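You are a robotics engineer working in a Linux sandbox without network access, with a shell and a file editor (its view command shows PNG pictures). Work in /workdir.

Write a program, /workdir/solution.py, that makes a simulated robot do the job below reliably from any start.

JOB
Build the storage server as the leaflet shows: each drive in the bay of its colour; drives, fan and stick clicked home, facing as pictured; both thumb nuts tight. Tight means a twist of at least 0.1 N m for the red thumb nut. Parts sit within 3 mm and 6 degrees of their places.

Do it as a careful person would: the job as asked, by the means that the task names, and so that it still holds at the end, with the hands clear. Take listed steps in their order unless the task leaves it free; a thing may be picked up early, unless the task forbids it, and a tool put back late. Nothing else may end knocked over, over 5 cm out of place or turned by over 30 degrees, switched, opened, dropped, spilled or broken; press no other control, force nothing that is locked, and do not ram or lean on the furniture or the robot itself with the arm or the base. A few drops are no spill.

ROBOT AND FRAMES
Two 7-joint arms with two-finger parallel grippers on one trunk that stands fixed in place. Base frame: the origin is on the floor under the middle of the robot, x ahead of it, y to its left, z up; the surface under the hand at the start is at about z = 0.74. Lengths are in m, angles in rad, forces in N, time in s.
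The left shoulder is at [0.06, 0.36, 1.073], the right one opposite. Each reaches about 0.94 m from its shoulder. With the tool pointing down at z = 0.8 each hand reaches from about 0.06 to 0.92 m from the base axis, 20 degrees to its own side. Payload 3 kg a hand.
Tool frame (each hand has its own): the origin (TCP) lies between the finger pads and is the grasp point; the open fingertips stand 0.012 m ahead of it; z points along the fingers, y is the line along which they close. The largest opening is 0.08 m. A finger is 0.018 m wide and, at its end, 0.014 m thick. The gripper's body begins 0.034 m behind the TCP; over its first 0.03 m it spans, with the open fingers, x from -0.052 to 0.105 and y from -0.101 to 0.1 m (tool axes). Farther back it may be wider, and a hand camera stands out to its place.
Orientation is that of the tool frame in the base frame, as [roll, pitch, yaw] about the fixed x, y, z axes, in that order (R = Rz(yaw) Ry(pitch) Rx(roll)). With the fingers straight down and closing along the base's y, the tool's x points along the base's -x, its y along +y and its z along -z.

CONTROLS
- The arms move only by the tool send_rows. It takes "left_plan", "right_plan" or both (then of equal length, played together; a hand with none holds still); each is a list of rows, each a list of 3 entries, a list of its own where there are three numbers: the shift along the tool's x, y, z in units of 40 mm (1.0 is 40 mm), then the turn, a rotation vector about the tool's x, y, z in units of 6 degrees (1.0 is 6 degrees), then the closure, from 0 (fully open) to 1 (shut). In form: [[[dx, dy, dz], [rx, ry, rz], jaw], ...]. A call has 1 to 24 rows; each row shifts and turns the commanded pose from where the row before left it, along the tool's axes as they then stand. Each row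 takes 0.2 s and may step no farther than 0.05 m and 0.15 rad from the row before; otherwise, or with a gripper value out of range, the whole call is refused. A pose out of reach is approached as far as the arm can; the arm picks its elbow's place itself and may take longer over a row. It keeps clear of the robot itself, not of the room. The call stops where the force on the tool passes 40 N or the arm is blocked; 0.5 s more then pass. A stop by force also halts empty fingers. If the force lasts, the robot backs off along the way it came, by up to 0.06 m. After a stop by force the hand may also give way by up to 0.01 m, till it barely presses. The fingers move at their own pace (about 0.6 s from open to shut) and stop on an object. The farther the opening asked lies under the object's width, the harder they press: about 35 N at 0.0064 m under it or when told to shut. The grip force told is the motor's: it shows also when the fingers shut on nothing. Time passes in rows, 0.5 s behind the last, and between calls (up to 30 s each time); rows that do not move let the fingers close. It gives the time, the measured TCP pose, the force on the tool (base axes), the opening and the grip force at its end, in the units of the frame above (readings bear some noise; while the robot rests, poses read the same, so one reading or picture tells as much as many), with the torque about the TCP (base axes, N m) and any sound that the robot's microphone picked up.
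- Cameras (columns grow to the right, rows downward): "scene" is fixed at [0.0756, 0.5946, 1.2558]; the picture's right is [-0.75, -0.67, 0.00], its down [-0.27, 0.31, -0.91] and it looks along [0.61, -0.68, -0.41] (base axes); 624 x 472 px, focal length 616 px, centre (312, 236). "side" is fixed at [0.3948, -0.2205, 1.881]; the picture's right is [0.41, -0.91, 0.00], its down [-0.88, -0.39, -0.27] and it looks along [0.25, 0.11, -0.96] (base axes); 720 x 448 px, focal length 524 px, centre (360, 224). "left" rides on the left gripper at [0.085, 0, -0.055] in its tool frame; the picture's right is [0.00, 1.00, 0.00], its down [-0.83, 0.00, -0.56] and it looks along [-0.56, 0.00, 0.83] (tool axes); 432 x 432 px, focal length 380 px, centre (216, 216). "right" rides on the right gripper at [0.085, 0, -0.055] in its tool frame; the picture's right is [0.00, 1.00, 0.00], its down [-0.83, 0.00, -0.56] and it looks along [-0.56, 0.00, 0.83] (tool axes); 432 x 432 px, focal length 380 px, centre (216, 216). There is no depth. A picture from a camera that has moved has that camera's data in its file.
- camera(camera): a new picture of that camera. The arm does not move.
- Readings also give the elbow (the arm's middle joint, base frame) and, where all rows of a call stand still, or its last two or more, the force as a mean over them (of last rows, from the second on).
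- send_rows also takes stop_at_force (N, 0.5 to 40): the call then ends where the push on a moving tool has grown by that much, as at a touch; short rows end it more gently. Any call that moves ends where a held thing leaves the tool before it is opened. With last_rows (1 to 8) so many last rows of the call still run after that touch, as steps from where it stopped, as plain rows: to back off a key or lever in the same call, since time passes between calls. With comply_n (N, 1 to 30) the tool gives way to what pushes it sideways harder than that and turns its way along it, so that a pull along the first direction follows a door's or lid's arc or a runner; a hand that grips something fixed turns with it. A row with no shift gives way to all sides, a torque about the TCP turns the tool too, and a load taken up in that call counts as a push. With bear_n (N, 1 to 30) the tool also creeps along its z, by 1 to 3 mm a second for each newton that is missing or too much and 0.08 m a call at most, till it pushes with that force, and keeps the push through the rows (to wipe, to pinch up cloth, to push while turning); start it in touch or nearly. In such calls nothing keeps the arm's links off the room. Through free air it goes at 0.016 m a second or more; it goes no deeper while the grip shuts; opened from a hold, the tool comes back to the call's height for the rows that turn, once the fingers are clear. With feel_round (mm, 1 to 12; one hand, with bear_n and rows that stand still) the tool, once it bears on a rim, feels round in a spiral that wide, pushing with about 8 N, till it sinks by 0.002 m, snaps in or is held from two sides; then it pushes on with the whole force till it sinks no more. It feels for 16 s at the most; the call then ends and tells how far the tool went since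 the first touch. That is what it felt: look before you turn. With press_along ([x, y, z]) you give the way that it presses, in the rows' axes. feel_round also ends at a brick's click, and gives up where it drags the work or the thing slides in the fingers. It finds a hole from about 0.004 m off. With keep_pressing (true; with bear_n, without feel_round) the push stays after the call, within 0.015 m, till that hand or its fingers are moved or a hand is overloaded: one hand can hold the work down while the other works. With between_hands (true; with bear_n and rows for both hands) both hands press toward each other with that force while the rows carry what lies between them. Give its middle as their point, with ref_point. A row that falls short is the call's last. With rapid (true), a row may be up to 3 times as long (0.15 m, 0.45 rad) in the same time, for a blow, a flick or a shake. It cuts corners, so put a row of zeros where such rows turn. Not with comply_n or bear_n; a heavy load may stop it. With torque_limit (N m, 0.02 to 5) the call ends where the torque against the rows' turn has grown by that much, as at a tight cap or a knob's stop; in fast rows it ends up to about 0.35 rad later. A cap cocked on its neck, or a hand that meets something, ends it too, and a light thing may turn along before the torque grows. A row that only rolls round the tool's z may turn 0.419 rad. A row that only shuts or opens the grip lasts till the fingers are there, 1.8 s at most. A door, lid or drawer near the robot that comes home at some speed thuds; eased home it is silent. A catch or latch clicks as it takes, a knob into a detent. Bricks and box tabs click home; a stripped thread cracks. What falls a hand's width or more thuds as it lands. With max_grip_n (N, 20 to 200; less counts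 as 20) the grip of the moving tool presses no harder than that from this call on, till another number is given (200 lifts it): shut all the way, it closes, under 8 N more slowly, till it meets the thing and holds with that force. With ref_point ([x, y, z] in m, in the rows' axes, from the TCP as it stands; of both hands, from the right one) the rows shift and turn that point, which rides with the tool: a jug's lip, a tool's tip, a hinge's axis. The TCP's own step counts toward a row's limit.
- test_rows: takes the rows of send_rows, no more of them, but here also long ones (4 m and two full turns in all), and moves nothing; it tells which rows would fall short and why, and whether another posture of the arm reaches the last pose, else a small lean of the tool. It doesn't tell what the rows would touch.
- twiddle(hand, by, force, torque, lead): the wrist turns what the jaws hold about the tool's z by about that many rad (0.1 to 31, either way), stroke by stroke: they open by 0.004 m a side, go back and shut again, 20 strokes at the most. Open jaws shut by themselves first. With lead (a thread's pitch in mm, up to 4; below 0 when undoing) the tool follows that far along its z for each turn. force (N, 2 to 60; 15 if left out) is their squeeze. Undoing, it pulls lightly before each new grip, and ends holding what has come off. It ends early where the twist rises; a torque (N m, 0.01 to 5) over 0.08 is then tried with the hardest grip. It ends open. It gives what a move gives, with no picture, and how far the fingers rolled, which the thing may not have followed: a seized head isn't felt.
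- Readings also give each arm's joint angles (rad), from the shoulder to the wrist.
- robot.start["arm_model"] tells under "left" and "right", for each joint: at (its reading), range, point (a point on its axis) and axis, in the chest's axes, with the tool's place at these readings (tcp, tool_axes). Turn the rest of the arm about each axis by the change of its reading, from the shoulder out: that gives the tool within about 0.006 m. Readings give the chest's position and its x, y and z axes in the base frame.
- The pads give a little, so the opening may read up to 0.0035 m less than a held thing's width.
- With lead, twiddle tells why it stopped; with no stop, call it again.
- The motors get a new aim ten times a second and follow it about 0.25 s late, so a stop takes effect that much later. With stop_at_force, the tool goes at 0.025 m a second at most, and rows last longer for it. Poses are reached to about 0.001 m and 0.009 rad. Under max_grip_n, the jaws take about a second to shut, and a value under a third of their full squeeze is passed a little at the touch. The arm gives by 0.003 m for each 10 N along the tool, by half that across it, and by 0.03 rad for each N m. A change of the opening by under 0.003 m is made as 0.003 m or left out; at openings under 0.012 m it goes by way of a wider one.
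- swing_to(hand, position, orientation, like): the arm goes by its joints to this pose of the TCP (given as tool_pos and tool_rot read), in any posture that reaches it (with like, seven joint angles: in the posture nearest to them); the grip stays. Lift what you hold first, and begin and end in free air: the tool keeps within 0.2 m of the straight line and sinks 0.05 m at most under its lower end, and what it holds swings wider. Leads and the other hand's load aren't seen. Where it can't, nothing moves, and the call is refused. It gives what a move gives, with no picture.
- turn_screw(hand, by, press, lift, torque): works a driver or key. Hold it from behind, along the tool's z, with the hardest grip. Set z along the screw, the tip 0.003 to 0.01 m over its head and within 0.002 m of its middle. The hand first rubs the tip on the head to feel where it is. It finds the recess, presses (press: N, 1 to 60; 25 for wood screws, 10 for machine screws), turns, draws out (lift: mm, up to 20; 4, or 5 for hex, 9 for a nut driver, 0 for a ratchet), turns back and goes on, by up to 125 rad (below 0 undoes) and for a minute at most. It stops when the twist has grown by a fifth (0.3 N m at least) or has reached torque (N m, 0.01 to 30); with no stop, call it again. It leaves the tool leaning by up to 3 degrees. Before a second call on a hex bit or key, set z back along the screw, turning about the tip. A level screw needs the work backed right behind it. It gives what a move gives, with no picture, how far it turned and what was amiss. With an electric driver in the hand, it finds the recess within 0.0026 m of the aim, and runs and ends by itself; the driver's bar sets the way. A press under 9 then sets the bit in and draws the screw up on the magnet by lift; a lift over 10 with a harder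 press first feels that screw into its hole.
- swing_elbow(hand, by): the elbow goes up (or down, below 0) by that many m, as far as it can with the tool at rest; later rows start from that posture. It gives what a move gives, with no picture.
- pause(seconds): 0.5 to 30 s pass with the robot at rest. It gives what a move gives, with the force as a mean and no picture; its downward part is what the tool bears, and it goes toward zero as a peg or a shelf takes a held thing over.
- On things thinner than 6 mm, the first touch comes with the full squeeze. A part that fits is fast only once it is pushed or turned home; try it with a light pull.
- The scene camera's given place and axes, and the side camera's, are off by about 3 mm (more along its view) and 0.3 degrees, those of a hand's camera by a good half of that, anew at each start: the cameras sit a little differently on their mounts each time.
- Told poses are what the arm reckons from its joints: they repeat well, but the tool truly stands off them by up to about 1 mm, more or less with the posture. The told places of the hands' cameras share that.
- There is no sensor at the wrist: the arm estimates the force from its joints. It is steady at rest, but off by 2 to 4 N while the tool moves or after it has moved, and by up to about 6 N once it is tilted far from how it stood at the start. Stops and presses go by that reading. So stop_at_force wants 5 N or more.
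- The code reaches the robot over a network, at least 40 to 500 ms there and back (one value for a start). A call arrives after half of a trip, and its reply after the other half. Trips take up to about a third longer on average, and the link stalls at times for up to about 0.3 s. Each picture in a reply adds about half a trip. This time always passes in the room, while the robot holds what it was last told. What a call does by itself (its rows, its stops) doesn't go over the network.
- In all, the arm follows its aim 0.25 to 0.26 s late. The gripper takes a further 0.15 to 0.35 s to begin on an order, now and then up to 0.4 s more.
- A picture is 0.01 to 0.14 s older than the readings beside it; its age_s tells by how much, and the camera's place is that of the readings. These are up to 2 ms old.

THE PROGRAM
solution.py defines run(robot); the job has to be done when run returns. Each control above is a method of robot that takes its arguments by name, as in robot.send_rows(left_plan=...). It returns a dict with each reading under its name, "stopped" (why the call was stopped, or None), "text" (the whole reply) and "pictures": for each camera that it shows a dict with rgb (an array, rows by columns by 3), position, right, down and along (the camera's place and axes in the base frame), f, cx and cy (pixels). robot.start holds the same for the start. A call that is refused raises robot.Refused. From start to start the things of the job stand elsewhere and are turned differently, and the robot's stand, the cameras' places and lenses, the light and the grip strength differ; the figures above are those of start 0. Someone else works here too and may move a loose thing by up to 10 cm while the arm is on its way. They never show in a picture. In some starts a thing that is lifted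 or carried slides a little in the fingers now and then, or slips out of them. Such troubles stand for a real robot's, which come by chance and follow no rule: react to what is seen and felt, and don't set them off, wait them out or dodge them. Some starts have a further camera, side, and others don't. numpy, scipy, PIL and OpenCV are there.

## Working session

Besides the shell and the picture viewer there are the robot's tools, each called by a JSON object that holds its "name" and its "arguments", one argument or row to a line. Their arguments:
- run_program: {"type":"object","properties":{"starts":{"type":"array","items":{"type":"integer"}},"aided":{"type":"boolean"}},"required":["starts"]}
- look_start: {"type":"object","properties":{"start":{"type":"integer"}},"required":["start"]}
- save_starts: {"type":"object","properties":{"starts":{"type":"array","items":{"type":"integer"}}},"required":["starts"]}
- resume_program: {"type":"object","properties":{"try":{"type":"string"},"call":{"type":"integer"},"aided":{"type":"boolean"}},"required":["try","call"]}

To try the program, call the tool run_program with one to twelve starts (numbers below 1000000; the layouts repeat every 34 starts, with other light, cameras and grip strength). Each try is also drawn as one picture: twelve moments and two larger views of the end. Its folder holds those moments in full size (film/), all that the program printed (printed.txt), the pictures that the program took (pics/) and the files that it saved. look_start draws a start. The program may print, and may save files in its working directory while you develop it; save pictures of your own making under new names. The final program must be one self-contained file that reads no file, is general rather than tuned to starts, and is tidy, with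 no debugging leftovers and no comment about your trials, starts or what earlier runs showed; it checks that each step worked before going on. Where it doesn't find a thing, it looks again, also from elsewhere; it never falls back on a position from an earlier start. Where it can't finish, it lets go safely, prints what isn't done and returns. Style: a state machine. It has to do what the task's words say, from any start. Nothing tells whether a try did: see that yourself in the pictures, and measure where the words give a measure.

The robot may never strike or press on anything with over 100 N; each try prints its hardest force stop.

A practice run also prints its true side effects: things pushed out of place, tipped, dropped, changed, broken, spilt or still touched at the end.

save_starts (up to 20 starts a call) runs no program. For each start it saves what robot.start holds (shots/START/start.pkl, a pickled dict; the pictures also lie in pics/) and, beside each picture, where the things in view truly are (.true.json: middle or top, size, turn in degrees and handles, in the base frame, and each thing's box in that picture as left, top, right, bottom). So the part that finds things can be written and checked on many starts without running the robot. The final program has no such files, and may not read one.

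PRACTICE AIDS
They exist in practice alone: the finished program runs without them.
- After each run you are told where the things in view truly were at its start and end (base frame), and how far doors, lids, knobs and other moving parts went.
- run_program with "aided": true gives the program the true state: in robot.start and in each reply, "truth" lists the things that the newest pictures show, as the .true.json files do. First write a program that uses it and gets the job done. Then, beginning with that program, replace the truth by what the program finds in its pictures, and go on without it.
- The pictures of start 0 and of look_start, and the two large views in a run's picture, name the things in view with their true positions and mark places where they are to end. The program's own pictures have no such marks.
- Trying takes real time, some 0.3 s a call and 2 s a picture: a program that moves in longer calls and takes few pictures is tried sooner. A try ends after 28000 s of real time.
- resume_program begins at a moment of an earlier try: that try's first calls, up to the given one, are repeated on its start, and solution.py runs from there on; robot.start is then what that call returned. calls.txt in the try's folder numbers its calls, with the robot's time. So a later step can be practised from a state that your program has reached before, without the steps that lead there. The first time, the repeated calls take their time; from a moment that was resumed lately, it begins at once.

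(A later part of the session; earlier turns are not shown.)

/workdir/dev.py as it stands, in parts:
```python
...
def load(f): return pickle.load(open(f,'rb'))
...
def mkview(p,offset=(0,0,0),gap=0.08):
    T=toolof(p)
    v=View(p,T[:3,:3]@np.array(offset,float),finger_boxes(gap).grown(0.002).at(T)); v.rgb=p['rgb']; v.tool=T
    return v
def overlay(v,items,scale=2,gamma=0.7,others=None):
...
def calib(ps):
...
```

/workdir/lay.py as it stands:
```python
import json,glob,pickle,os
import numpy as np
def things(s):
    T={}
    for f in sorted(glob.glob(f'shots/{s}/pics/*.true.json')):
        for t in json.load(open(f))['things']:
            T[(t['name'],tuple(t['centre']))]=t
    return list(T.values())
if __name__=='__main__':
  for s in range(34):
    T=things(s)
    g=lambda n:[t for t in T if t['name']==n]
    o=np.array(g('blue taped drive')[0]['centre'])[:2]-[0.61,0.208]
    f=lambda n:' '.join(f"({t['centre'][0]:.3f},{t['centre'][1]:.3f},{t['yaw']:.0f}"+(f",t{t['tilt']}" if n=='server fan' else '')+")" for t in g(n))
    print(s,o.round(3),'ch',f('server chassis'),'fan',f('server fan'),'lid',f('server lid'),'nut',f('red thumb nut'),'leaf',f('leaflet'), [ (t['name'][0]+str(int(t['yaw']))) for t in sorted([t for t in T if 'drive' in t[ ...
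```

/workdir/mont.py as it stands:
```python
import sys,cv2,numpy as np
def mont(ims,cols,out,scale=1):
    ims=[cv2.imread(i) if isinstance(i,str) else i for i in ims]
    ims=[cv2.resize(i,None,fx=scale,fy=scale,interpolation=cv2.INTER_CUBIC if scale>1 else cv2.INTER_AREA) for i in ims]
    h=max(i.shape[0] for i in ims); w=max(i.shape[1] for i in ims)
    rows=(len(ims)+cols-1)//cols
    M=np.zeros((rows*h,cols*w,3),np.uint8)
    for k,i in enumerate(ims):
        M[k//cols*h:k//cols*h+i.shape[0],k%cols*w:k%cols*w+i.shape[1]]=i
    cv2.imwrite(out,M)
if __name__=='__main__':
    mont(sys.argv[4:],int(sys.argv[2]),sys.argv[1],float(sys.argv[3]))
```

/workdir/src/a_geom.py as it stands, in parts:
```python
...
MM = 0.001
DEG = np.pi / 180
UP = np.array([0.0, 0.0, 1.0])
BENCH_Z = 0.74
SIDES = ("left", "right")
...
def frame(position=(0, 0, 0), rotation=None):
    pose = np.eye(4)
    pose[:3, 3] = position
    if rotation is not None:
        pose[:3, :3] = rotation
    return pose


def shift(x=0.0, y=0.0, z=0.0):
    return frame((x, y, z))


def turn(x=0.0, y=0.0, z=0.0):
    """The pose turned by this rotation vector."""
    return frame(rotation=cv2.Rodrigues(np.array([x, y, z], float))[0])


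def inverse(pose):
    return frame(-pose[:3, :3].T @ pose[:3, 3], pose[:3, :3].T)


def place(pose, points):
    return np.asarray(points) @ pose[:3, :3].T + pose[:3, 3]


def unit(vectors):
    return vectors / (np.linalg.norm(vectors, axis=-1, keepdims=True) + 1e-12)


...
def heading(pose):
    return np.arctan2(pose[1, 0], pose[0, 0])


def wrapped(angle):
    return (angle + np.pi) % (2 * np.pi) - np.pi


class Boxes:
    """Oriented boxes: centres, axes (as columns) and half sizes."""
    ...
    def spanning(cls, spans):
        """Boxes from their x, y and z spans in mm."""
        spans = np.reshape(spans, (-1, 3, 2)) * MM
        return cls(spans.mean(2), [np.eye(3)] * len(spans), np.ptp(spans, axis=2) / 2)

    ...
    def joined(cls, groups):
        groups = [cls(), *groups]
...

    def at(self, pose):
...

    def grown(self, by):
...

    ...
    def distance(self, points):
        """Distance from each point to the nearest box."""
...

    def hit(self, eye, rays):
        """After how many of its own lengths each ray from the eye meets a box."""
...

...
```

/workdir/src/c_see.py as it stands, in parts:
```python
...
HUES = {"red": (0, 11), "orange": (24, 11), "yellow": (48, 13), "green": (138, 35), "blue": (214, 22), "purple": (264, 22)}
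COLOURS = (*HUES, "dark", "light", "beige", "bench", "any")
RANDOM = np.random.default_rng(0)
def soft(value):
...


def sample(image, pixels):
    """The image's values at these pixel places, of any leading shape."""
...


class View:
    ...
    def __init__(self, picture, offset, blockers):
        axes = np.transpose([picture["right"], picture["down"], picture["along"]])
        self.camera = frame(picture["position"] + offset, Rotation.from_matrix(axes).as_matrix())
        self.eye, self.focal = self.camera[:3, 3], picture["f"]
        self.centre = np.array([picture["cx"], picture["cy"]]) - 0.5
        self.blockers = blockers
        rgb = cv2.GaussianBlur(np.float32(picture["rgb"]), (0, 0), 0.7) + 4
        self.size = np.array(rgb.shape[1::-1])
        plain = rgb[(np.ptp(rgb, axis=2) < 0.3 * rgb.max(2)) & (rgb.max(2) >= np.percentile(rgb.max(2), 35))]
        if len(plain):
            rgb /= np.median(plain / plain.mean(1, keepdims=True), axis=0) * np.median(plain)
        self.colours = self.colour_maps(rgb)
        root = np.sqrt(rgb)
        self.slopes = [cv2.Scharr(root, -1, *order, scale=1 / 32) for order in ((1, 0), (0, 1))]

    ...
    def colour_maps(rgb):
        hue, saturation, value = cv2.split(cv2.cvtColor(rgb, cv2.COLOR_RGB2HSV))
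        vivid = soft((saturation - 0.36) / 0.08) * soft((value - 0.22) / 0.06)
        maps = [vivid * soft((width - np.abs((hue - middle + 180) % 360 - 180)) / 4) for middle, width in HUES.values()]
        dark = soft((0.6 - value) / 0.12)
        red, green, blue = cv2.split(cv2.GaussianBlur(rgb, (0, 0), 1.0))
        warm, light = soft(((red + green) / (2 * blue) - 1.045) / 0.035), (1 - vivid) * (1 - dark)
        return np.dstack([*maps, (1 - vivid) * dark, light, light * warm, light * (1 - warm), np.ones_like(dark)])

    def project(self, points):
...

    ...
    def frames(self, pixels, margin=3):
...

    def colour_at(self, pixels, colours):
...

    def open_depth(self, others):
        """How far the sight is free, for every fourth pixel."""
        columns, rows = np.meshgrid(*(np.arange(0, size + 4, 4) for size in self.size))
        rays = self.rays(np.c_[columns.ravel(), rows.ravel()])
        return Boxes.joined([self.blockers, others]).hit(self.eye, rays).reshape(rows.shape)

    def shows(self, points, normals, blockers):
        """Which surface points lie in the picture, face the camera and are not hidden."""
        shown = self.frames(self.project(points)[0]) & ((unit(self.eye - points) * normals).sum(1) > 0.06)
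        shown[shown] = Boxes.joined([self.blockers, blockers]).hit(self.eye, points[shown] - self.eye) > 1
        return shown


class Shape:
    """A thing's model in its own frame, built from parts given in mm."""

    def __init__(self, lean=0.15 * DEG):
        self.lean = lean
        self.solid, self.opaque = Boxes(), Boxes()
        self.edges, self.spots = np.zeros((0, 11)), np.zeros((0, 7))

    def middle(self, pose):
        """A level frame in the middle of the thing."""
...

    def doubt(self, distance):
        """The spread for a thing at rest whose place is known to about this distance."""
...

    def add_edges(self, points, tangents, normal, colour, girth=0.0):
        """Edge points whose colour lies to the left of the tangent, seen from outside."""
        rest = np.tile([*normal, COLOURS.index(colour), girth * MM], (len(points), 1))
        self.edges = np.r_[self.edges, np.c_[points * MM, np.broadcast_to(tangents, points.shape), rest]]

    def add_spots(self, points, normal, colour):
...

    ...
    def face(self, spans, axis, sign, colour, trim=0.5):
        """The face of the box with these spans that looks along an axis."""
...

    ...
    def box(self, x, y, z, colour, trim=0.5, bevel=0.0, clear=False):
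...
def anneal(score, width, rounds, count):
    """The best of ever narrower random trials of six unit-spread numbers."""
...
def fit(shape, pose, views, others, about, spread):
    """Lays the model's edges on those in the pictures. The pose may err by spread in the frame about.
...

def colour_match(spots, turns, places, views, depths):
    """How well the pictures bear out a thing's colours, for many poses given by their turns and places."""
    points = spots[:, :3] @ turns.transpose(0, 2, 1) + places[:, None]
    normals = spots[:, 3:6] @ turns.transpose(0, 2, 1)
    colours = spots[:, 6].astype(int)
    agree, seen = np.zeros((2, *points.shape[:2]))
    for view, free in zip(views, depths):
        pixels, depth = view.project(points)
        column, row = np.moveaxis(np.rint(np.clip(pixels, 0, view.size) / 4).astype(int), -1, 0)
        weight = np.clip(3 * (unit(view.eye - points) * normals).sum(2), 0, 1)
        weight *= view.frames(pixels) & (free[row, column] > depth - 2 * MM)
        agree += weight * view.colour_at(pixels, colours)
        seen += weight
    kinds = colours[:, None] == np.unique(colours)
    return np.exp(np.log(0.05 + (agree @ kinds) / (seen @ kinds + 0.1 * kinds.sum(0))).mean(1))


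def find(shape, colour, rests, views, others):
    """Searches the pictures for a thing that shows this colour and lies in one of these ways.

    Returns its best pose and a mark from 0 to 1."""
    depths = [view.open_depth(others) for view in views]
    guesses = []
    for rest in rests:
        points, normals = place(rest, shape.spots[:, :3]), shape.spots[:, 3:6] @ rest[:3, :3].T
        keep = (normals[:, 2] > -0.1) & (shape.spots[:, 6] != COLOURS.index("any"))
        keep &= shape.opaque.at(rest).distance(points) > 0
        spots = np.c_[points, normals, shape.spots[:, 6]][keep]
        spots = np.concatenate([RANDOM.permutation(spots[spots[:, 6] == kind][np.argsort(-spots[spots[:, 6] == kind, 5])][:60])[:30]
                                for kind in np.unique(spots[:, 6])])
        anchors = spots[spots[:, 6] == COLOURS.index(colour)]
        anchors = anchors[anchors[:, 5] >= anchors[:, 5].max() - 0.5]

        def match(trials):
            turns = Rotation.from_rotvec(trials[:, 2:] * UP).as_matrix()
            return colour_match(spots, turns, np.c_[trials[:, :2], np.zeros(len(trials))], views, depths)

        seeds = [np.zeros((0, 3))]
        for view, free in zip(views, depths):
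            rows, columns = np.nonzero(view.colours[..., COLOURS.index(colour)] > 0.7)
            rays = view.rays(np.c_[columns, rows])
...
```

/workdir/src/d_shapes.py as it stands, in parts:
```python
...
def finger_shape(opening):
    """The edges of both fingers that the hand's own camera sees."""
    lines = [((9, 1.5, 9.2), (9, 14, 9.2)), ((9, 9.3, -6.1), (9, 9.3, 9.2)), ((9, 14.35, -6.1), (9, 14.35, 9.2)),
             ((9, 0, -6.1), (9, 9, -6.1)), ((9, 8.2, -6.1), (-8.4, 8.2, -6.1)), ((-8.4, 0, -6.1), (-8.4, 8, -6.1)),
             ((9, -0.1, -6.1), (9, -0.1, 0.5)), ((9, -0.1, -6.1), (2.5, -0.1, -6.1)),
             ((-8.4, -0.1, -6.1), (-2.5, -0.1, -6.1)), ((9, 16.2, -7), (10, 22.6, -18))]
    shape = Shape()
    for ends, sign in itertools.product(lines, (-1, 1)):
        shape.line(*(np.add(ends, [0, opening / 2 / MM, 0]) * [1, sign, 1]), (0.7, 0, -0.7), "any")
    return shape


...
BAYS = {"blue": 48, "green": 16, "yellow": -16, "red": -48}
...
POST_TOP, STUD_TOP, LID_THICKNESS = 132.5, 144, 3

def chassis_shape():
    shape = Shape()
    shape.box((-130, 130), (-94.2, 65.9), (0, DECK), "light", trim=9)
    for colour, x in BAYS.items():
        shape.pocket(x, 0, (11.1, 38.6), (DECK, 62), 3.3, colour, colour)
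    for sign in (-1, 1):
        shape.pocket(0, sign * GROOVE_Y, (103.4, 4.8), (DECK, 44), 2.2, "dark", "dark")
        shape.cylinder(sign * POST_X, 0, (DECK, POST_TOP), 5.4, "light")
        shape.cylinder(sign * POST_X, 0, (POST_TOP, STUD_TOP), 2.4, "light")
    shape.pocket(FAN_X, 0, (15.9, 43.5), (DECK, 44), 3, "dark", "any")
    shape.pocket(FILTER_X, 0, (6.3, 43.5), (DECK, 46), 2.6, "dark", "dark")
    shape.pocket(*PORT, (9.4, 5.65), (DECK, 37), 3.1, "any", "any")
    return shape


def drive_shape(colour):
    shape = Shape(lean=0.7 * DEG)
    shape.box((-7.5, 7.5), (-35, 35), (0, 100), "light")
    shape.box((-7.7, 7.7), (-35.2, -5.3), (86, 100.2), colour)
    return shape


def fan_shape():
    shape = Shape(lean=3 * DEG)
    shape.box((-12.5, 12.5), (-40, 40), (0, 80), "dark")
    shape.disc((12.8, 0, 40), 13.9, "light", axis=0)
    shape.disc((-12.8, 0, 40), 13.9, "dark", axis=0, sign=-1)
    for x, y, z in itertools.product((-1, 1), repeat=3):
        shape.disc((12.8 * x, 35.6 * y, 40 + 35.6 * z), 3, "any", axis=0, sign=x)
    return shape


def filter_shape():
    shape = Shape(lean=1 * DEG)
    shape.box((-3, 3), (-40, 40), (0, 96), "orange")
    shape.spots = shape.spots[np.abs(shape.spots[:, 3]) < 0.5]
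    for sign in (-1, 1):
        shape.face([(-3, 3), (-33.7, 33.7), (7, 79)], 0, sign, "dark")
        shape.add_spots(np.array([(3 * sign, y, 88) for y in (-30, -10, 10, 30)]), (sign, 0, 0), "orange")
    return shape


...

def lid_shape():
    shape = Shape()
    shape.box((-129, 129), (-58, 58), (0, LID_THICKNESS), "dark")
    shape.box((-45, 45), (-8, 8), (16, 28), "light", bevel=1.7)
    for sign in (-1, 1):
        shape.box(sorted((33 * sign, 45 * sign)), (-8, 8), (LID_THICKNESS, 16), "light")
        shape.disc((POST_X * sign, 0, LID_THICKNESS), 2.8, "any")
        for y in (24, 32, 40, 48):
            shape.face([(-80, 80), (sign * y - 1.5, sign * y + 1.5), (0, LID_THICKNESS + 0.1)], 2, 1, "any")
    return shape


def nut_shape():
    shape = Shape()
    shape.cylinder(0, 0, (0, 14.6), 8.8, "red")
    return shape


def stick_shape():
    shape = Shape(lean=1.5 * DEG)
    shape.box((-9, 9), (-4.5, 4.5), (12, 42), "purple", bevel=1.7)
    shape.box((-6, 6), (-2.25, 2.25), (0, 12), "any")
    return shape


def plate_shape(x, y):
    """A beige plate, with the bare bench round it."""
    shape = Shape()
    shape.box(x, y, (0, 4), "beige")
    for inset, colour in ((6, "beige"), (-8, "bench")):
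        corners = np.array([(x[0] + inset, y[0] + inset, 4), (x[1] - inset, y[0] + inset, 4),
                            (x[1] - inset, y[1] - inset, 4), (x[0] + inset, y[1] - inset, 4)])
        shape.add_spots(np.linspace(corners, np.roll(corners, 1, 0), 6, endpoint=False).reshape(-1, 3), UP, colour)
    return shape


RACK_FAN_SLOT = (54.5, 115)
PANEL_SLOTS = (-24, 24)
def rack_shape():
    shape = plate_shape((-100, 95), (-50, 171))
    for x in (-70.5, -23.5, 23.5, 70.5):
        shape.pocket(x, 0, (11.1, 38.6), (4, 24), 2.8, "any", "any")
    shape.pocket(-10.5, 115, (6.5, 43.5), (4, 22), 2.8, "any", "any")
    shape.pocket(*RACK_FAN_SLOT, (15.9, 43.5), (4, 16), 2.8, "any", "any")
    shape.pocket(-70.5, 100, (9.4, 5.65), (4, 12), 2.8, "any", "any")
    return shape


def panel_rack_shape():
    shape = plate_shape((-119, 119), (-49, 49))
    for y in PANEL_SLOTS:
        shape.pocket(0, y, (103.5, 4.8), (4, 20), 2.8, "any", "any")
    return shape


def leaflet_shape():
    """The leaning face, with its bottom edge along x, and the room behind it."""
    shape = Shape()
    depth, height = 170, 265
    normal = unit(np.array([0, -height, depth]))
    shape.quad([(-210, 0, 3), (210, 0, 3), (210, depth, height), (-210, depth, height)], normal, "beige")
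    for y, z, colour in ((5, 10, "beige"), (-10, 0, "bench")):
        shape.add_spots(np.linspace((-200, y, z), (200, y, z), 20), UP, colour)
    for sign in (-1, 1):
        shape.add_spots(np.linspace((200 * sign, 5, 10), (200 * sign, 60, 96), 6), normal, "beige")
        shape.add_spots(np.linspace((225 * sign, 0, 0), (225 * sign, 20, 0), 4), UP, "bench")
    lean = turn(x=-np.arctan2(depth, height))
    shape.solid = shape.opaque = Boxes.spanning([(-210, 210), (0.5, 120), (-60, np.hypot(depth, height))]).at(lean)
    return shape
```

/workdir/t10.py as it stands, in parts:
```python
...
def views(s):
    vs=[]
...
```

```bash
cd /workdir && python - <<'EOF'
import re
s=open('src/c_see.py').read()
i=s.index('def colour_match')
s=s[:i]+'''def colour_match(spots, turns, places, views, depths):
    """How well the pictures bear out a thing's colours, for many poses given by their turns and places."""
    points = spots[:, :3] @ turns.transpose(0, 2, 1) + places[:, None]
    normals = spots[:, 3:6] @ turns.transpose(0, 2, 1)
    colours = spots[:, 6].astype(int)
    agree, seen = np.zeros((2, *points.shape[:2]))
    for view, free in zip(views, depths):
        pixels, depth = view.project(points)
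        weight = np.clip(3 * (unit(view.eye - points) * normals).sum(2), 0, 1) * view.reaches(pixels, depth, free)
        agree += weight * view.colour_at(pixels, colours)
        seen += weight
    kinds = colours[:, None] == np.unique(colours)
    return np.exp(np.log(0.05 + (agree @ kinds) / (seen @ kinds + 0.06 * kinds.sum(0))).mean(1))


def colour_guesses(shape, rest, views, depths):
    """Poses, lying in the way rest, that put the thing's colours where the pictures show them."""
    spots = shape.upper_spots(rest)
    colour = COLOURS.index(shape.colour)
    anchors = spots[spots[:, 6] == colour]
    anchors = anchors[anchors[:, 5] >= anchors[:, 5].max() - 0.5]

    def match(trials):
        turns = Rotation.from_rotvec(trials[:, 2:] * UP).as_matrix()
        return colour_match(spots, turns, np.c_[trials[:, :2], np.zeros(len(trials))], views, depths)

    seeds = [np.array([[0.7, 0, 0]])]
    for view, free in zip(views, depths):
        pixels = np.argwhere(view.colours[..., colour] > 0.7)[:, ::-1]
        if len(pixels):
            pixels = pixels[RANDOM.integers(len(pixels), size=4000)]
            rays, anchor = view.rays(pixels), anchors[RANDOM.integers(len(anchors), size=len(pixels))]
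            depth = (anchor[:, 2] - view.eye[2]) / rays[:, 2]
            yaw = RANDOM.uniform(-np.pi, np.pi, len(pixels))
            offset = (anchor[:, 0] + 1j * anchor[:, 1]) * np.exp(1j * yaw)
            trials = np.c_[view.eye[:2] + depth[:, None] * rays[:, :2] - np.c_[offset.real, offset.imag], yaw]
            seeds.append(trials[(depth > 0) & view.reaches(pixels, depth, free)][:1200])
    seeds = np.concatenate(seeds)
    seeds = seeds[np.argsort(-match(seeds))]
    size = np.linalg.norm(spots[:, :2], axis=1).max()
    scale = np.array([0.12 * size + 2 * MM] * 2 + [0.25])
    guesses = []
    while len(seeds) and len(guesses) < 5:
        seed = seeds[0]
        best = seed + scale * anneal(lambda trials, _: match(seed + scale * trials[:, :3]), 1.0, 6, 100)[:3]
        guesses.append(shift(*best[:2]) @ turn(z=best[2]) @ rest)
        seeds = seeds[(np.linalg.norm(seeds[:, :2] - seed[:2], axis=1) > 0.4 * size) | (np.abs(wrapped(seeds[:, 2] - seed[2])) > 0.6)]
    return guesses


def outline_guesses(shape, yaws, views, depths):
    """Poses that put the thing's lowest edges on straight lines of the bench top as seen from above."""
    cell = 2.5 * MM
    grid = np.stack(np.meshgrid(np.arange(0.35, 1.2, cell), np.arange(-0.85, 0.7, cell), [BENCH_Z + 2 * MM], indexing="ij"), -1)[:, :, 0]
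    lines, seen = 0j, 1e-3
    for view, free in zip(views, depths):
        pixels, depth = view.project(grid)
        above = sample(view.root, pixels)
        slope = cv2.Scharr(above, -1, 0, 1, scale=1 / 32) + 1j * cv2.Scharr(above, -1, 1, 0, scale=1 / 32)
        shown = view.reaches(pixels, depth, free)
        lines, seen = lines + shown * (slope ** 2).sum(2) / ((np.abs(slope) ** 2).sum(2) + 0.02 ** 2), seen + shown
    lines = lines / seen
    edges = shape.edges[(np.abs(shape.edges[:, 2]) < 5 * MM) & (np.abs(shape.edges[:, 5]) < 0.1)]
    points, tangents = edges[:, 0] + 1j * edges[:, 1], edges[:, 3] + 1j * edges[:, 4]
    reach = int(np.abs(points).max() / cell) + 1
    scores = []
    for yaw in yaws:
        cells = np.rint(points * np.exp(1j * yaw) / cell) + reach * (1 + 1j)
        pattern = np.zeros((2 * reach + 1,) * 2, complex)
        np.add.at(pattern, (cells.real.astype(int), cells.imag.astype(int)), -(tangents * np.exp(1j * yaw)) ** 2)
        scores.append(sum(cv2.filter2D(np.float32(part(lines)), -1, np.float32(part(pattern)), borderType=cv2.BORDER_CONSTANT)
                          for part in (np.real, np.imag)))
    best, which = np.max(scores, 0), np.argmax(scores, 0)
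    peaks = np.argwhere(best == cv2.dilate(best, np.ones((15, 15))))
    peaks = sorted(map(tuple, peaks), key=lambda peak: -best[peak])[:5]
    return [shift(*grid[peak][:2], BENCH_Z) @ turn(z=yaws[which[peak]]) for peak in peaks]


def likeness(shape, pose, views, depths):
    return colour_match(shape.upper_spots(pose), np.eye(3)[None], np.zeros((1, 3)), views, depths)[0]


def best_fit(shape, guesses, views, others, depths):
    """Fits the likeliest guesses. Returns the best pose and its mark from 0 to 1."""
    ranked = sorted(((likeness(shape, pose, views, depths), pose) for pose in guesses), key=lambda guess: -guess[0])
    results = [(None, 0.0)]
    for value, pose in ranked[:4]:
        if value > 0.8 * ranked[0][0]:
            pose, share = fit(shape, pose, views, others, shape.middle(pose), shape.doubt(5 * MM))
            results.append((pose, float(np.sqrt(likeness(shape, pose, views, depths) * share))))
    return max(results, key=lambda result: result[1])
'''
s=s.replace('''        root = np.sqrt(rgb)
        self.slopes = [cv2.Scharr(root, -1,''','''        self.root = np.sqrt(rgb)
        self.slopes = [cv2.Scharr(self.root, -1,''')
s=s.replace('''    def shows(self''','''    def reaches(self, pixels, depth, free):
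        """Which places lie in the picture, within its free depth."""
        column, row = np.moveaxis(np.rint(np.clip(pixels, 0, self.size) / 4).astype(int), -1, 0)
        return self.frames(pixels) & (free[row, column] > depth - 2 * MM)

    def shows(self''')
s=s.replace('''    def __init__(self, lean=0.15 * DEG):
        self.lean = lean''','''    def __init__(self, colour="any", lean=0.15 * DEG):
        self.colour, self.lean = colour, lean''')
s=s.replace('''    def add_edges(self''','''    def upper_spots(self, pose):
        """A choice of the coloured spots that do not face down in this pose, in the base frame."""
        spots = np.c_[place(pose, self.spots[:, :3]), self.spots[:, 3:6] @ pose[:3, :3].T, self.spots[:, 6]]
        spots = spots[(spots[:, 5] > -0.1) & (self.opaque.distance(self.spots[:, :3]) > 0)]
        kinds = [spots[spots[:, 6] == kind] for kind in np.unique(spots[:, 6])]
        return np.concatenate([kind[np.argsort(np.arange(len(kind)) * 0.618 % 1 - 0.6 * kind[:, 5])[:30]]
                               for kind in kinds if len(kinds) == 1 or COLOURS[int(kind[0, 6])] != "any"])

    def add_edges(self''')
s=s.replace('"beige", "bench", "any")','"beige", "any")').replace('light * warm, light * (1 - warm), np','light * warm, np')
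open('src/c_see.py','w').write(s)

s=open('src/d_shapes.py').read()
s=s.replace('''def chassis_shape():
    shape = Shape()''','''def chassis_shape():
    shape = Shape("green")''').replace('Shape(lean=0.7 * DEG)','Shape(colour, 0.7 * DEG)').replace('Shape(lean=3 * DEG)','Shape("dark", 3 * DEG)').replace('Shape(lean=1 * DEG)','Shape("orange", 1 * DEG)').replace('Shape(lean=1.5 * DEG)','Shape("purple", 1.5 * DEG)')
s=s.replace('''def lid_shape():
    shape = Shape()''','''def lid_shape():
    shape = Shape("dark")''').replace('''def nut_shape():
    shape = Shape()''','''def nut_shape():
    shape = Shape("red")''')
s=s.replace('''    shape.box((-12.5, 12.5), (-40, 40), (0, 80), "dark")
''','''    shape.box((-12.5, 12.5), (-40, 40), (0, 80), "dark")
    shape.spots = shape.spots[shape.spots[:, 3] < 0.5]
    shape.add_spots(np.array([(12.5, y * a, 40 + z * b) for y, z in ((37, 24), (24, 37), (30, 30))
                              for a, b in itertools.product((-1, 1), repeat=2)]), (1, 0, 0), "dark")
''')
i=s.index('def plate_shape'); j=s.index('RACK_FAN_SLOT =')
s=s[:i]+s[j:]
s=s.replace('''    shape = plate_shape((-100, 95), (-50, 171))
''','''    shape = Shape()
    shape.box((-100, 95), (-50, 171), (0, 4), "light")
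''').replace('''    shape = plate_shape((-119, 119), (-49, 49))
''','''    shape = Shape()
    shape.box((-119, 119), (-49, 49), (0, 4), "light")
''')
s=s.replace('''    for y, z, colour in ((5, 10, "beige"), (-10, 0, "bench")):
        shape.add_spots(np.linspace((-200, y, z), (200, y, z), 20), UP, colour)
    for sign in (-1, 1):
        shape.add_spots(np.linspace((200 * sign, 5, 10), (200 * sign, 60, 96), 6), normal, "beige")
        shape.add_spots(np.linspace((225 * sign, 0, 0), (225 * sign, 20, 0), 4), UP, "bench")
''','''    shape.add_spots(np.linspace((-200, 8, 17), (200, 8, 17), 20), UP, "beige")
''')
s+='''

BENCH_HALF_WIDTH, BENCH_DEPTH = 525, 600


def bench_shape():
    """The top, with its near edge along x. What lies round it is blanked out."""
    shape = Shape()
    shape.face([(-BENCH_HALF_WIDTH, BENCH_HALF_WIDTH), (0, BENCH_DEPTH), (0, 0)], 2, 1, "light")
    shape.edges = shape.edges[shape.edges[:, 1] < 0.4]
    shape.solid = Boxes.spanning([(-BENCH_HALF_WIDTH, BENCH_HALF_WIDTH), (0, BENCH_DEPTH), (-60, 0)])
    return shape
'''
open('src/d_shapes.py','w').write(s)
EOF
cat > t12.py <<'EOF'
from dev import *
from t10 import views
s=int(sys.argv[1]); vs=views(s)
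cell=1.5*MM
grid=np.stack(np.meshgrid(np.arange(1.25,0.42,-cell),np.arange(0.62,-0.8,-cell),[BENCH_Z],indexing='ij'),-1)[:,:,0]
acc=0;n=1e-3
for v in vs:
    px,d=v.project(grid); sh=v.reaches(px,d,v.open_depth(Boxes()))[...,None]
    acc=acc+sh*sample(v.root,px); n=n+sh
im=np.clip(acc/n*200,0,255).astype(np.uint8)[:,:,::-1]
cv2.imwrite('tmp/a.png',im)
g=im.astype(float).mean(2)
for x in (0.62,0.75,0.9):
    r=int((1.25-x)/cell); p=np.abs(np.gradient(g[r-5:r+5].mean(0)))
    print(x,[(round(0.62-c*cell,4),round(p[c],1)) for c in range(1,len(p)-1) if p[c]>3 and p[c]>=p[c-1] and p[c]>p[c+1] and (0.62-c*cell>0.3 or 0.62-c*cell<-0.58)])
for y in (0.3,-0.05,-0.6):
    c=int((0.62-y)/cell); p=np.abs(np.gradient(g[:,c-5:c+5].mean(1)))
    print(y,[(round(1.25-r*cell,4),round(p[r],1)) for r in range(1,len(p)-1) if p[r]>3 and p[r]>=p[r-1] and p[r]>p[r+1] and (1.25-r*cell<0.6 or 1.25-r*cell>0.9)])
EOF
sed -i 's/^SPEC=\[/SPEC=[/' t10.py && python t12.py 20
```

```text
0.62 [(0.557, np.float64(19.0)), (0.551, np.float64(28.9)), (0.4445, np.float64(47.9)), (0.3695, np.float64(10.7)), (0.3155, np.float64(9.6)), (0.311, np.float64(5.1)), (0.3065, np.float64(5.1)), (0.302, np.float64(21.3)), (-0.6805, np.float64(72.9)), (-0.688, np.float64(18.0)), (-0.7525, np.float64(90.9))]
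0.75 [(0.3695, np.float64(9.4)), (-0.6715, np.float64(17.5)), (-0.76, np.float64(86.1))]
0.9 [(0.368, np.float64(9.4)), (-0.6715, np.float64(13.6)), (-0.7675, np.float64(83.8))]
0.3 [(1.0745, np.float64(98.6)), (0.572, np.float64(16.4)), (0.5675, np.float64(11.7)), (0.563, np.float64(7.1)), (0.512, np.float64(14.6)), (0.4535, np.float64(94.9))]
-0.05 [(1.076, np.float64(74.3)), (1.0685, np.float64(4.0)), (1.064, np.float64(4.1)), (1.058, np.float64(3.6)), (1.0475, np.float64(5.0)), (1.043, np.float64(4.8)), (1.0385, np.float64(3.4)), (1.028, np.float64(4.8)), (0.998, np.float64(7.1)), (0.983, np.float64(13.2)), (0.9755, np.float64(11.3)), (0.9575, np.float64(5.5)), (0.9545, np.float64(4.8)), (0.944, np.float64(7.1)), (0.9245, np.float64(6.7)), (0.9155, np.float64(5.9)), (0.5975, np.float64(9.6)), (0.5135, np.float64(5.2)), (0.4565, np.float64(4.4)), (0.4535, np.float64(79.2))]
-0.6 [(1.073, np.float64(87.9))]
```

View /workdir/tmp/a.png

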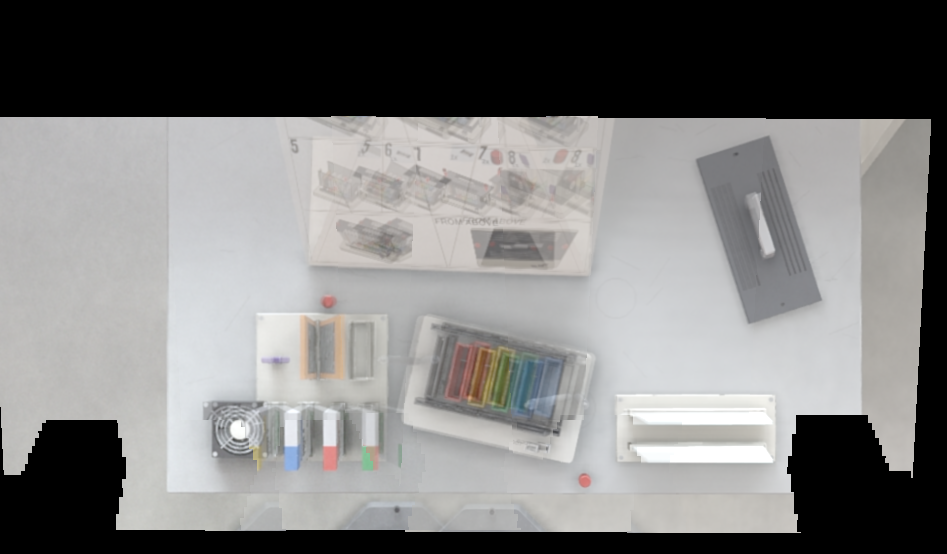

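```bash
cd /workdir && sed -i 's/BENCH_HALF_WIDTH, BENCH_DEPTH = 525, 600/BENCH_HALF_WIDTH, BENCH_DEPTH = 520, 600/' src/d_shapes.py && python - <<'EOF'
s=open('src/d_shapes.py').read()
s=s.replace('''(0, BENCH_DEPTH), (-60, 0)])
''','''(0, BENCH_DEPTH), (-60, 0)])
    shape.opaque = Boxes.spanning([[(-1500, 1500), (-900, -6), (-1, 5)], [(BENCH_HALF_WIDTH + 6, 1500), (-900, 900), (-1, 5)],
                                   [(-1500, -BENCH_HALF_WIDTH - 6), (-900, 900), (-1, 5)]])
''')
open('src/d_shapes.py','w').write(s)
EOF
cat > t10.py <<'EOF'
from dev import *
import lay
B=shift(z=BENCH_Z); RK=shift(z=BENCH_Z+0.004)
flat=lambda s:shift(z=BENCH_Z+0.0135)@turn(y=-s*np.pi/2)@shift(z=-0.04)
yw=lambda a,st:np.arange(-90-a,-90+a+.01,st)*DEG
SPEC=[('bench',bench_shape(),None,yw(6,0.5),None),('chassis',chassis_shape(),[B],None,'server chassis')]+[(c,drive_shape(c),[RK],None,c+' taped drive') for c in BAYS]+[('filter',filter_shape(),[RK],None,'dust filter'),('stick',stick_shape(),[RK],None,'purple boot stick'),
 ('lid',lid_shape(),[B],None,'server lid'),('rack',rack_shape(),None,np.arange(4)*np.pi/2,None),('prack',panel_rack_shape(),None,np.arange(2)*np.pi/2,None),('leaflet',leaflet_shape(),None,yw(20,1),None),('fan',fan_shape(),[flat(1),flat(-1),RK],None,'server fan'),('nut',nut_shape(),[B],None,'red thumb nut'),('nut2',nut_shape(),[B],None,'red thumb nut')]
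def views(s):
    vs=[]
    for side in SIDES:
        ps=[load(f'runs/011_start{s}/{side}{i}.pkl') for i in (0,1)]
        off,q=calib(ps[:1])
        vs+=[mkview(p,off,p['gap']) for p in ps]
    return vs
if __name__=='__main__':
  for s in map(int,sys.argv[1:]):
    vs=views(s); found={}; T=lay.things(s); line=f'{s}: '; t=time.time()
    for name,sh,rests,yaws,tn in SPEC+[('fan2',)+SPEC[-3][1:],('nut3',)+SPEC[-1][1:]]:
        oth=Boxes.joined([a.opaque.at(b) for a,b in found.values()])
        dp=[v.open_depth(oth) for v in vs]
        g=outline_guesses(sh,yaws,vs,dp) if rests is None else [p for r in rests for p in colour_guesses(sh,r,vs,dp)]
        pose,mark=best_fit(sh,g,vs,oth,dp); found[name]=(sh,pose)
        c=sh.middle(pose)[:3,3]; e=[np.linalg.norm(c-t_['centre'])*1000 for t_ in T if t_['name']==tn]
        rel=inverse(found['bench'][1])@pose if name in('rack','prack') else pose
        line+=f'{name[:4]} {mark:.2f} '+(f'e{min(e):.0f}' if e else f'({rel[0,3]*1000:.0f},{rel[1,3]*1000:.0f},{heading(rel)/DEG:.1f})')+'|'
    print(line,f'{time.time()-t:.0f}s',flush=True)
    mont([overlay(v,list(found.values()),2) for v in vs],2,f'tmp/s{s}.png')
EOF
export OMP_NUM_THREADS=1 OPENBLAS_NUM_THREADS=1; (python t10.py 0 1 2 4 5 8 > tmp/a.txt 2>&1 &  python t10.py 12 15 16 17 20 30 > tmp/b.txt 2>&1; wait); cat tmp/a.txt tmp/b.txt
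```

```text
0: benc 0.81 (560,-150,-90.0)|chas 0.72 e1|blue 0.76 e1|gree 0.75 e2|yell 0.73 e2|red 0.81 e2|filt 0.68 e2|stic 0.43 e1|lid 0.76 e1|rack 0.81 (-285,99,-0.1)|prac 0.80 (270,100,179.9)|leaf 0.73 (967,-99,-90.0)|fan 0.85 e2|nut 0.92 e1|nut2 0.92 e1|fan2 0.86 e2|nut3 0.92 e1| 22s
1: benc 0.68 (610,-150,-90.0)|chas 0.73 e1|blue 0.78 e2|gree 0.76 e2|yell 0.72 e1|red 0.81 e0|filt 0.74 e1|stic 0.43 e1|lid 0.76 e1|rack 0.80 (-284,50,0.0)|prac 0.74 (269,50,179.8)|leaf 0.70 (951,-61,-88.2)|fan 0.51 e697|nut 0.92 e1|nut2 0.92 e1|fan2 0.86 e2|nut3 0.92 e1| 23s
2: benc 0.85 (510,-51,-89.9)|chas 0.73 e2|blue 0.72 e1|gree 0.72 e1|yell 0.79 e1|red 0.32 e222|filt 0.75 e2|stic 0.46 e2|lid 0.32 e320|rack 0.76 (-286,99,0.2)|prac 0.83 (270,101,-179.9)|leaf 0.71 (894,44,-90.9)|fan 0.84 e3|nut 0.85 e5|nut2 0.86 e5|fan2 0.84 e3|nut3 0.86 e5| 22s
4: benc 0.85 (511,-199,-90.1)|chas 0.75 e2|blue 0.78 e2|gree 0.77 e3|yell 0.77 e2|red 0.75 e2|filt 0.68 e1|stic 0.43 e1|lid 0.82 e2|rack 0.80 (-285,97,-0.1)|prac 0.79 (271,100,-179.8)|leaf 0.76 (913,-155,-91.8)|fan 0.86 e1|nut 0.92 e4|nut2 0.92 e4|fan2 0.86 e1|nut3 0.92 e4| 21s
5: benc 0.68 (671,-152,-90.2)|chas 0.71 e4|blue 0.76 e3|gree 0.70 e2|yell 0.78 e2|red 0.78 e2|filt 0.76 e2|stic 0.43 e2|lid 0.73 e3|rack 0.76 (-284,-11,-0.0)|prac 0.80 (270,-11,-179.9)|leaf 0.69 (1039,-95,-89.0)|fan 0.51 e683|nut 0.90 e3|nut2 0.90 e3|fan2 0.53 e683|nut3 0.90 e3| 21s
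8: benc 0.83 (512,-0,-90.0)|chas 0.72 e1|blue 0.80 e1|gree 0.43 e4|yell 0.79 e2|red 0.80 e1|filt 0.77 e3|stic 0.48 e1|lid 0.33 e399|rack 0.82 (-285,97,0.0)|prac 0.82 (270,98,-179.8)|leaf 0.18 (511,235,-90.0)|fan 0.86 e2|nut 0.88 e2|nut2 0.87 e2|fan2 0.85 e2|nut3 0.87 e2| 20s
12: benc 0.82 (512,-50,-90.1)|chas 0.73 e1|blue 0.75 e2|gree 0.72 e1|yell 0.81 e1|red 0.31 e229|filt 0.73 e1|stic 0.43 e2|lid 0.79 e1|rack 0.78 (-285,97,0.2)|prac 0.74 (270,100,-179.9)|leaf 0.69 (902,-77,-86.6)|fan 0.49 e803|nut 0.92 e2|nut2 0.92 e2|fan2 0.51 e799|nut3 0.92 e2| 19s
15: benc 0.82 (511,-150,-90.1)|chas 0.72 e2|blue 0.78 e2|gree 0.78 e2|yell 0.77 e2|red 0.79 e1|filt 0.73 e1|stic 0.39 e0|lid 0.80 e2|rack 0.81 (-284,99,0.4)|prac 0.83 (269,100,-179.7)|leaf 0.65 (894,-98,-89.7)|fan 0.52 e463|nut 0.89 e1|nut2 0.89 e1|fan2 0.53 e446|nut3 0.89 e1| 23s
16: benc 0.83 (559,-101,-90.0)|chas 0.67 e3|blue 0.70 e2|gree 0.70 e1|yell 0.73 e1|red 0.68 e2|filt 0.70 e3|stic 0.37 e2|lid 0.78 e3|rack 0.62 (-284,102,-0.2)|prac 0.78 (268,99,180.0)|leaf 0.69 (958,-25,-93.2)|fan 0.60 e592|nut 0.90 e4|nut2 0.90 e4|fan2 0.58 e594|nut3 0.90 e4| 20s
17: benc 0.83 (563,-199,-90.0)|chas 0.72 e1|blue 0.79 e1|gree 0.73 e1|yell 0.81 e1|red 0.76 e1|filt 0.69 e2|stic 0.41 e1|lid 0.76 e1|rack 0.82 (-285,97,-0.0)|prac 0.76 (271,97,-179.8)|leaf 0.65 (950,-109,-94.7)|fan 0.87 e1|nut 0.91 e3|nut2 0.92 e3|fan2 0.88 e1|nut3 0.92 e3| 19s
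20: benc 0.79 (513,-150,-90.1)|chas 0.70 e3|blue 0.79 e1|gree 0.69 e2|yell 0.76 e1|red 0.73 e1|filt 0.78 e1|stic 0.43 e1|lid 0.75 e4|rack 0.75 (-285,97,0.2)|prac 0.81 (273,99,-179.6)|leaf 0.57 (844,-43,-92.3)|fan 0.51 e817|nut 0.89 e2|nut2 0.88 e2|fan2 0.58 e821|nut3 0.89 e2| 20s
30: benc 0.79 (562,-150,-90.0)|chas 0.72 e1|blue 0.68 e2|gree 0.69 e1|yell 0.69 e2|red 0.77 e0|filt 0.67 e1|stic 0.33 e1|lid 0.76 e2|rack 0.76 (-285,97,-0.1)|prac 0.75 (270,97,180.0)|leaf 0.74 (965,-110,-90.2)|fan 0.50 e795|nut 0.93 e0|nut2 0.94 e0|fan2 0.57 e781|nut3 0.94 e0| 21s
```

```bash
cd /workdir && cat > t13.py <<'EOF'
from dev import *
from t10 import views,lay
for s in (0,1,2,4,5,8,12,15,16,17,20,30):
    vs=views(s); T=lay.things(s); out=f'{s}: '
    for nm,pts in (('server lid',[(x,y,3) for x in (-100,-90,90,100) for y in (-40,-20,20,40)]),('purple boot stick',[(0,0,42)])):
      t=[t for t in T if t['name']==nm][0]
      P=place(shift(*t['centre'][:2],BENCH_Z+(0.004 if 'st' in nm else 0))@turn(z=t['yaw']*DEG),np.array(pts)*MM)
      for v in vs:
        px=v.project(P)[0]; ok=v.frames(px)
        if ok.any():
            c=sample(v.root,px[ok])**2
            h=cv2.cvtColor(np.float32(c[None]),cv2.COLOR_RGB2HSV)[0]
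            out+=f' {h[:,2].min():.2f}-{h[:,2].max():.2f}' if 'lid' in nm else f' hsv{h[0]}'
    print(out)
EOF
python t13.py
```

```text
0:  0.52-0.60 0.59-0.62 hsv[256.5    0.49   1.04] hsv[256.94   0.5    1.13]
1:  0.50-0.60 0.52-0.57 hsv[257.16   0.48   1.06] hsv[256.63   0.46   1.09]
2:  0.66-0.72 0.56-0.64 0.61-0.66 hsv[259.59   0.44   1.03] hsv[257.67   0.46   1.05]
4:  0.51-0.58 0.52-0.55 hsv[256.97   0.46   0.96] hsv[258.     0.41   0.94]
5:  0.42-0.57 0.47-0.57 hsv[257.87   0.46   0.94] hsv[256.06   0.43   1.01]
8:  0.62-0.64 0.54-0.64 0.56-0.63 hsv[258.48   0.5    1.04]
12:  0.53-0.62 0.51-0.56 hsv[257.3    0.43   0.99] hsv[258.98   0.42   0.99]
15:  0.51-0.60 0.44-0.60 hsv[257.54   0.45   0.95] hsv[257.42   0.43   1.  ]
16:  0.50-0.60 0.60-0.62 hsv[259.01   0.43   0.83] hsv[257.89   0.43   0.89]
17:  0.52-0.57 0.57-0.59 hsv[258.37   0.46   0.92] hsv[257.23   0.43   1.21]
20:  0.38-0.49 0.41-0.52 hsv[257.13   0.46   0.97] hsv[255.27   0.44   1.05]
30:  0.46-0.52 0.42-0.47 hsv[258.59   0.44   0.88] hsv[257.13   0.42   1.02]
```

```bash
cd /workdir && python - <<'EOF'
s=open('src/c_see.py').read()
s=s.replace('"dark", "light", "beige"','"dark", "grey", "light", "beige"')
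s=s.replace('(1 - vivid) * dark, light,','(1 - vivid) * dark, (1 - vivid) * grey, light,')
s=s.replace('dark = soft((0.6 - value) / 0.12)','dark, grey = soft((0.6 - value) / 0.12), soft((0.76 - value) / 0.06)')
s=s.replace('Boxes.joined([self.blockers, others]).hit(self.eye, rays)','Boxes.joined([self.blockers, others.grown(3 * MM)]).hit(self.eye, rays)')
s=s.replace('ranked[:4]','ranked[:5]')
s=s.replace('soft((saturation - 0.36) / 0.08)','soft((saturation - 0.33) / 0.07)')
open('src/c_see.py','w').write(s)
s=open('src/d_shapes.py').read()
s=s.replace('''    shape = Shape("dark")
    shape.box((-129, 129), (-58, 58), (0, LID_THICKNESS), "dark")''','''    shape = Shape("grey")
    shape.box((-129, 129), (-58, 58), (0, LID_THICKNESS), "grey")''')
open('src/d_shapes.py','w').write(s)
EOF
export OMP_NUM_THREADS=1 OPENBLAS_NUM_THREADS=1; (python t10.py 0 1 2 4 5 8 > tmp/a.txt 2>&1 &  python t10.py 12 15 16 17 20 30 > tmp/b.txt 2>&1; wait); cat tmp/a.txt tmp/b.txt | sed 's/|blue.*|red/|red/'
```

```text
0: benc 0.81 (560,-150,-90.0)|chas 0.73 e1|red 0.82 e2|filt 0.68 e2|stic 0.48 e1|lid 0.38 e408|rack 0.80 (-285,99,-0.1)|prac 0.81 (270,100,179.9)|leaf 0.73 (967,-99,-90.0)|fan 0.86 e2|nut 0.92 e1|nut2 0.94 e1|fan2 0.54 e768|nut3 0.71 e3| 27s
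1: benc 0.82 (563,-150,-90.0)|chas 0.74 e1|red 0.82 e0|filt 0.74 e1|stic 0.47 e1|lid 0.81 e1|rack 0.80 (-285,97,-0.1)|prac 0.74 (269,96,179.7)|leaf 0.70 (951,-61,-88.2)|fan 0.86 e2|nut 0.92 e1|nut2 0.93 e1|fan2 0.53 e673|nut3 0.21 e1| 24s
2: benc 0.85 (510,-51,-89.9)|chas 0.73 e2|red 0.35 e205|filt 0.75 e2|stic 0.51 e2|lid 0.84 e2|rack 0.78 (-286,99,0.2)|prac 0.83 (270,101,-179.9)|leaf 0.71 (894,44,-90.9)|fan 0.86 e2|nut 0.86 e5|nut2 0.19 e5|fan2 0.34 e2|nut3 0.19 e5| 22s
4: benc 0.84 (511,-199,-90.1)|chas 0.75 e2|red 0.77 e2|filt 0.68 e1|stic 0.49 e1|lid 0.87 e2|rack 0.81 (-285,97,-0.1)|prac 0.79 (271,100,-179.8)|leaf 0.75 (913,-155,-91.8)|fan 0.86 e1|nut 0.92 e4|nut2 0.20 e4|fan2 0.42 e521|nut3 0.20 e4| 27s
5: benc 0.68 (671,-152,-90.2)|chas 0.71 e4|red 0.79 e2|filt 0.76 e2|stic 0.48 e2|lid 0.35 e518|rack 0.76 (-284,-11,-0.0)|prac 0.80 (270,-11,-179.9)|leaf 0.69 (1039,-95,-89.0)|fan 0.48 e682|nut 0.91 e3|nut2 0.89 e5|fan2 0.90 e2|nut3 0.20 e3| 21s
8: benc 0.83 (512,-0,-90.0)|chas 0.72 e1|red 0.80 e1|filt 0.79 e4|stic 0.53 e1|lid 0.33 e402|rack 0.83 (-285,97,0.0)|prac 0.82 (270,98,-179.8)|leaf 0.18 (511,235,-90.0)|fan 0.86 e2|nut 0.88 e2|nut2 0.20 e2|fan2 0.50 e18|nut3 0.20 e2| 22s
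12: benc 0.82 (512,-50,-90.1)|chas 0.74 e1|red 0.31 e228|filt 0.73 e1|stic 0.49 e2|lid 0.86 e1|rack 0.78 (-285,97,0.2)|prac 0.74 (270,100,-179.9)|leaf 0.69 (902,-77,-86.6)|fan 0.51 e799|nut 0.92 e2|nut2 0.21 e2|fan2 0.50 e645|nut3 0.21 e2| 24s
15: benc 0.80 (511,-150,-89.9)|chas 0.72 e2|red 0.79 e1|filt 0.72 e1|stic 0.45 e0|lid 0.85 e2|rack 0.82 (-284,101,0.2)|prac 0.83 (269,100,-179.9)|leaf 0.64 (894,-98,-89.7)|fan 0.54 e462|nut 0.89 e1|nut2 0.92 e3|fan2 0.54 e449|nut3 0.20 e3| 23s
16: benc 0.83 (559,-101,-90.0)|chas 0.67 e3|red 0.68 e2|filt 0.70 e3|stic 0.43 e2|lid 0.83 e3|rack 0.63 (-284,102,-0.2)|prac 0.78 (268,99,180.0)|leaf 0.69 (958,-25,-93.2)|fan 0.59 e579|nut 0.90 e4|nut2 0.20 e4|fan2 0.60 e592|nut3 0.20 e4| 24s
17: benc 0.83 (563,-199,-90.0)|chas 0.73 e1|red 0.78 e1|filt 0.69 e2|stic 0.47 e1|lid 0.81 e1|rack 0.83 (-285,97,-0.0)|prac 0.76 (271,97,-179.8)|leaf 0.65 (950,-109,-94.7)|fan 0.87 e1|nut 0.92 e3|nut2 0.20 e3|fan2 0.55 e797|nut3 0.20 e3| 25s
20: benc 0.78 (513,-150,-90.1)|chas 0.71 e3|red 0.74 e1|filt 0.78 e1|stic 0.49 e1|lid 0.23 e165|rack 0.76 (-285,97,0.2)|prac 0.81 (273,99,-179.6)|leaf 0.57 (844,-43,-92.3)|fan 0.43 e829|nut 0.89 e2|nut2 0.20 e2|fan2 0.55 e836|nut3 0.20 e2| 25s
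30: benc 0.79 (562,-150,-90.0)|chas 0.73 e1|red 0.78 e0|filt 0.67 e1|stic 0.39 e1|lid 0.79 e2|rack 0.76 (-285,97,-0.1)|prac 0.75 (270,97,180.0)|leaf 0.74 (965,-110,-90.2)|fan 0.54 e784|nut 0.94 e1|nut2 0.94 e2|fan2 0.85 e1|nut3 0.21 e2| 24s
```

```bash
cd /workdir && cat > t14.py <<'EOF'
from dev import *
from t10 import *
for s,target in ((4,'nut2'),(2,'red'),(12,'fan'),(0,'lid'),(8,'leaflet'),(5,'bench')):
    vs=views(s); found={}; T=lay.things(s)
    for name,sh,rests,yaws,tn in SPEC:
        oth=Boxes.joined([a.opaque.at(b) for a,b in found.values()])
        dp=[v.open_depth(oth) for v in vs]
        g=outline_guesses(sh,yaws,vs,dp) if rests is None else [p for r in rests for p in colour_guesses(sh,r,vs,dp)]
        if name==target:
            print(s,name,[(t['centre'],t['yaw']) for t in T if t['name']==tn])
            for p in g: print('  ',(sh.middle(p)[:3,3]*1000).round(),round(heading(p)/DEG),round(likeness(sh,p,vs,dp),2))
            break
        pose,mark=best_fit(sh,g,vs,oth,dp); found[name]=(sh,pose)
EOF
python t14.py
```

```text
4 nut2 [([0.563, -0.103, 0.747], 97.0), ([0.557, -0.208, 0.747], 96.0)]
   [ 563. -104.  747.] -7 1.01
   [ 562. -104.  747.] 66 1.01
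   [ 563. -104.  747.] 138 1.01
   [ 563. -104.  747.] -6 1.01
   [ 563. -103.  747.] -153 1.01
2 red [([0.61, 0.211, 0.794], -90.0)]
   [787.   4. 794.] -87 0.63
   [714.  32. 794.] 4 0.61
   [736.  26. 794.] -1 0.63
   [787.   3. 794.] -82 0.62
   [690.  16. 794.] 62 0.6
12 fan [([0.581, 0.381, 0.755], 90.0)]
   [ 757. -398.  754.] -105 0.89
   [ 757. -403.  753.] -169 0.89
   [ 757. -400.  754.] 72 0.89
   [579. 381. 754.] -137 0.89
   [ 759. -386.  754.] 137 0.89
   [ 746. -397.  754.] -4 0.95
   [ 736. -405.  754.] 22 0.95
   [ 740. -385.  754.] 96 0.94
   [ 740. -401.  754.] 85 0.95
   [ 740. -401.  754.] 175 0.95
   [ 774. -367.  784.] -179 0.92
   [ 775. -394.  784.] 176 0.93
   [ 761. -373.  784.] 110 0.9
   [ 914. -166.  784.] -166 0.93
   [ 770. -413.  784.] 163 0.92
0 lid [([0.815, -0.464, 0.754], 74.0)]
   [ 875. -290.  754.] -108 0.9
   [990. -98. 754.] -65 0.89
   [1090. -248.  754.] 160 0.88
   [973. -97. 754.] 98 0.91
   [ 877. -297.  754.] 67 0.9
8 leaflet []
   [ 632. -143.  815.] -90 0.25
   [632. 105. 815.] -89 0.23
   [632. -98. 815.] -90 0.21
   [630. 235. 815.] -90 0.27
   [ 634. -293.  815.] -89 0.25
5 bench []
   [ 862. -153.  710.] -90 0.67
   [1008. -153.  710.] -90 0.92
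   [ 972. -150.  710.] -90 0.85
   [ 908. -153.  710.] -90 0.7
   [ 940. -153.  710.] -90 0.8
```

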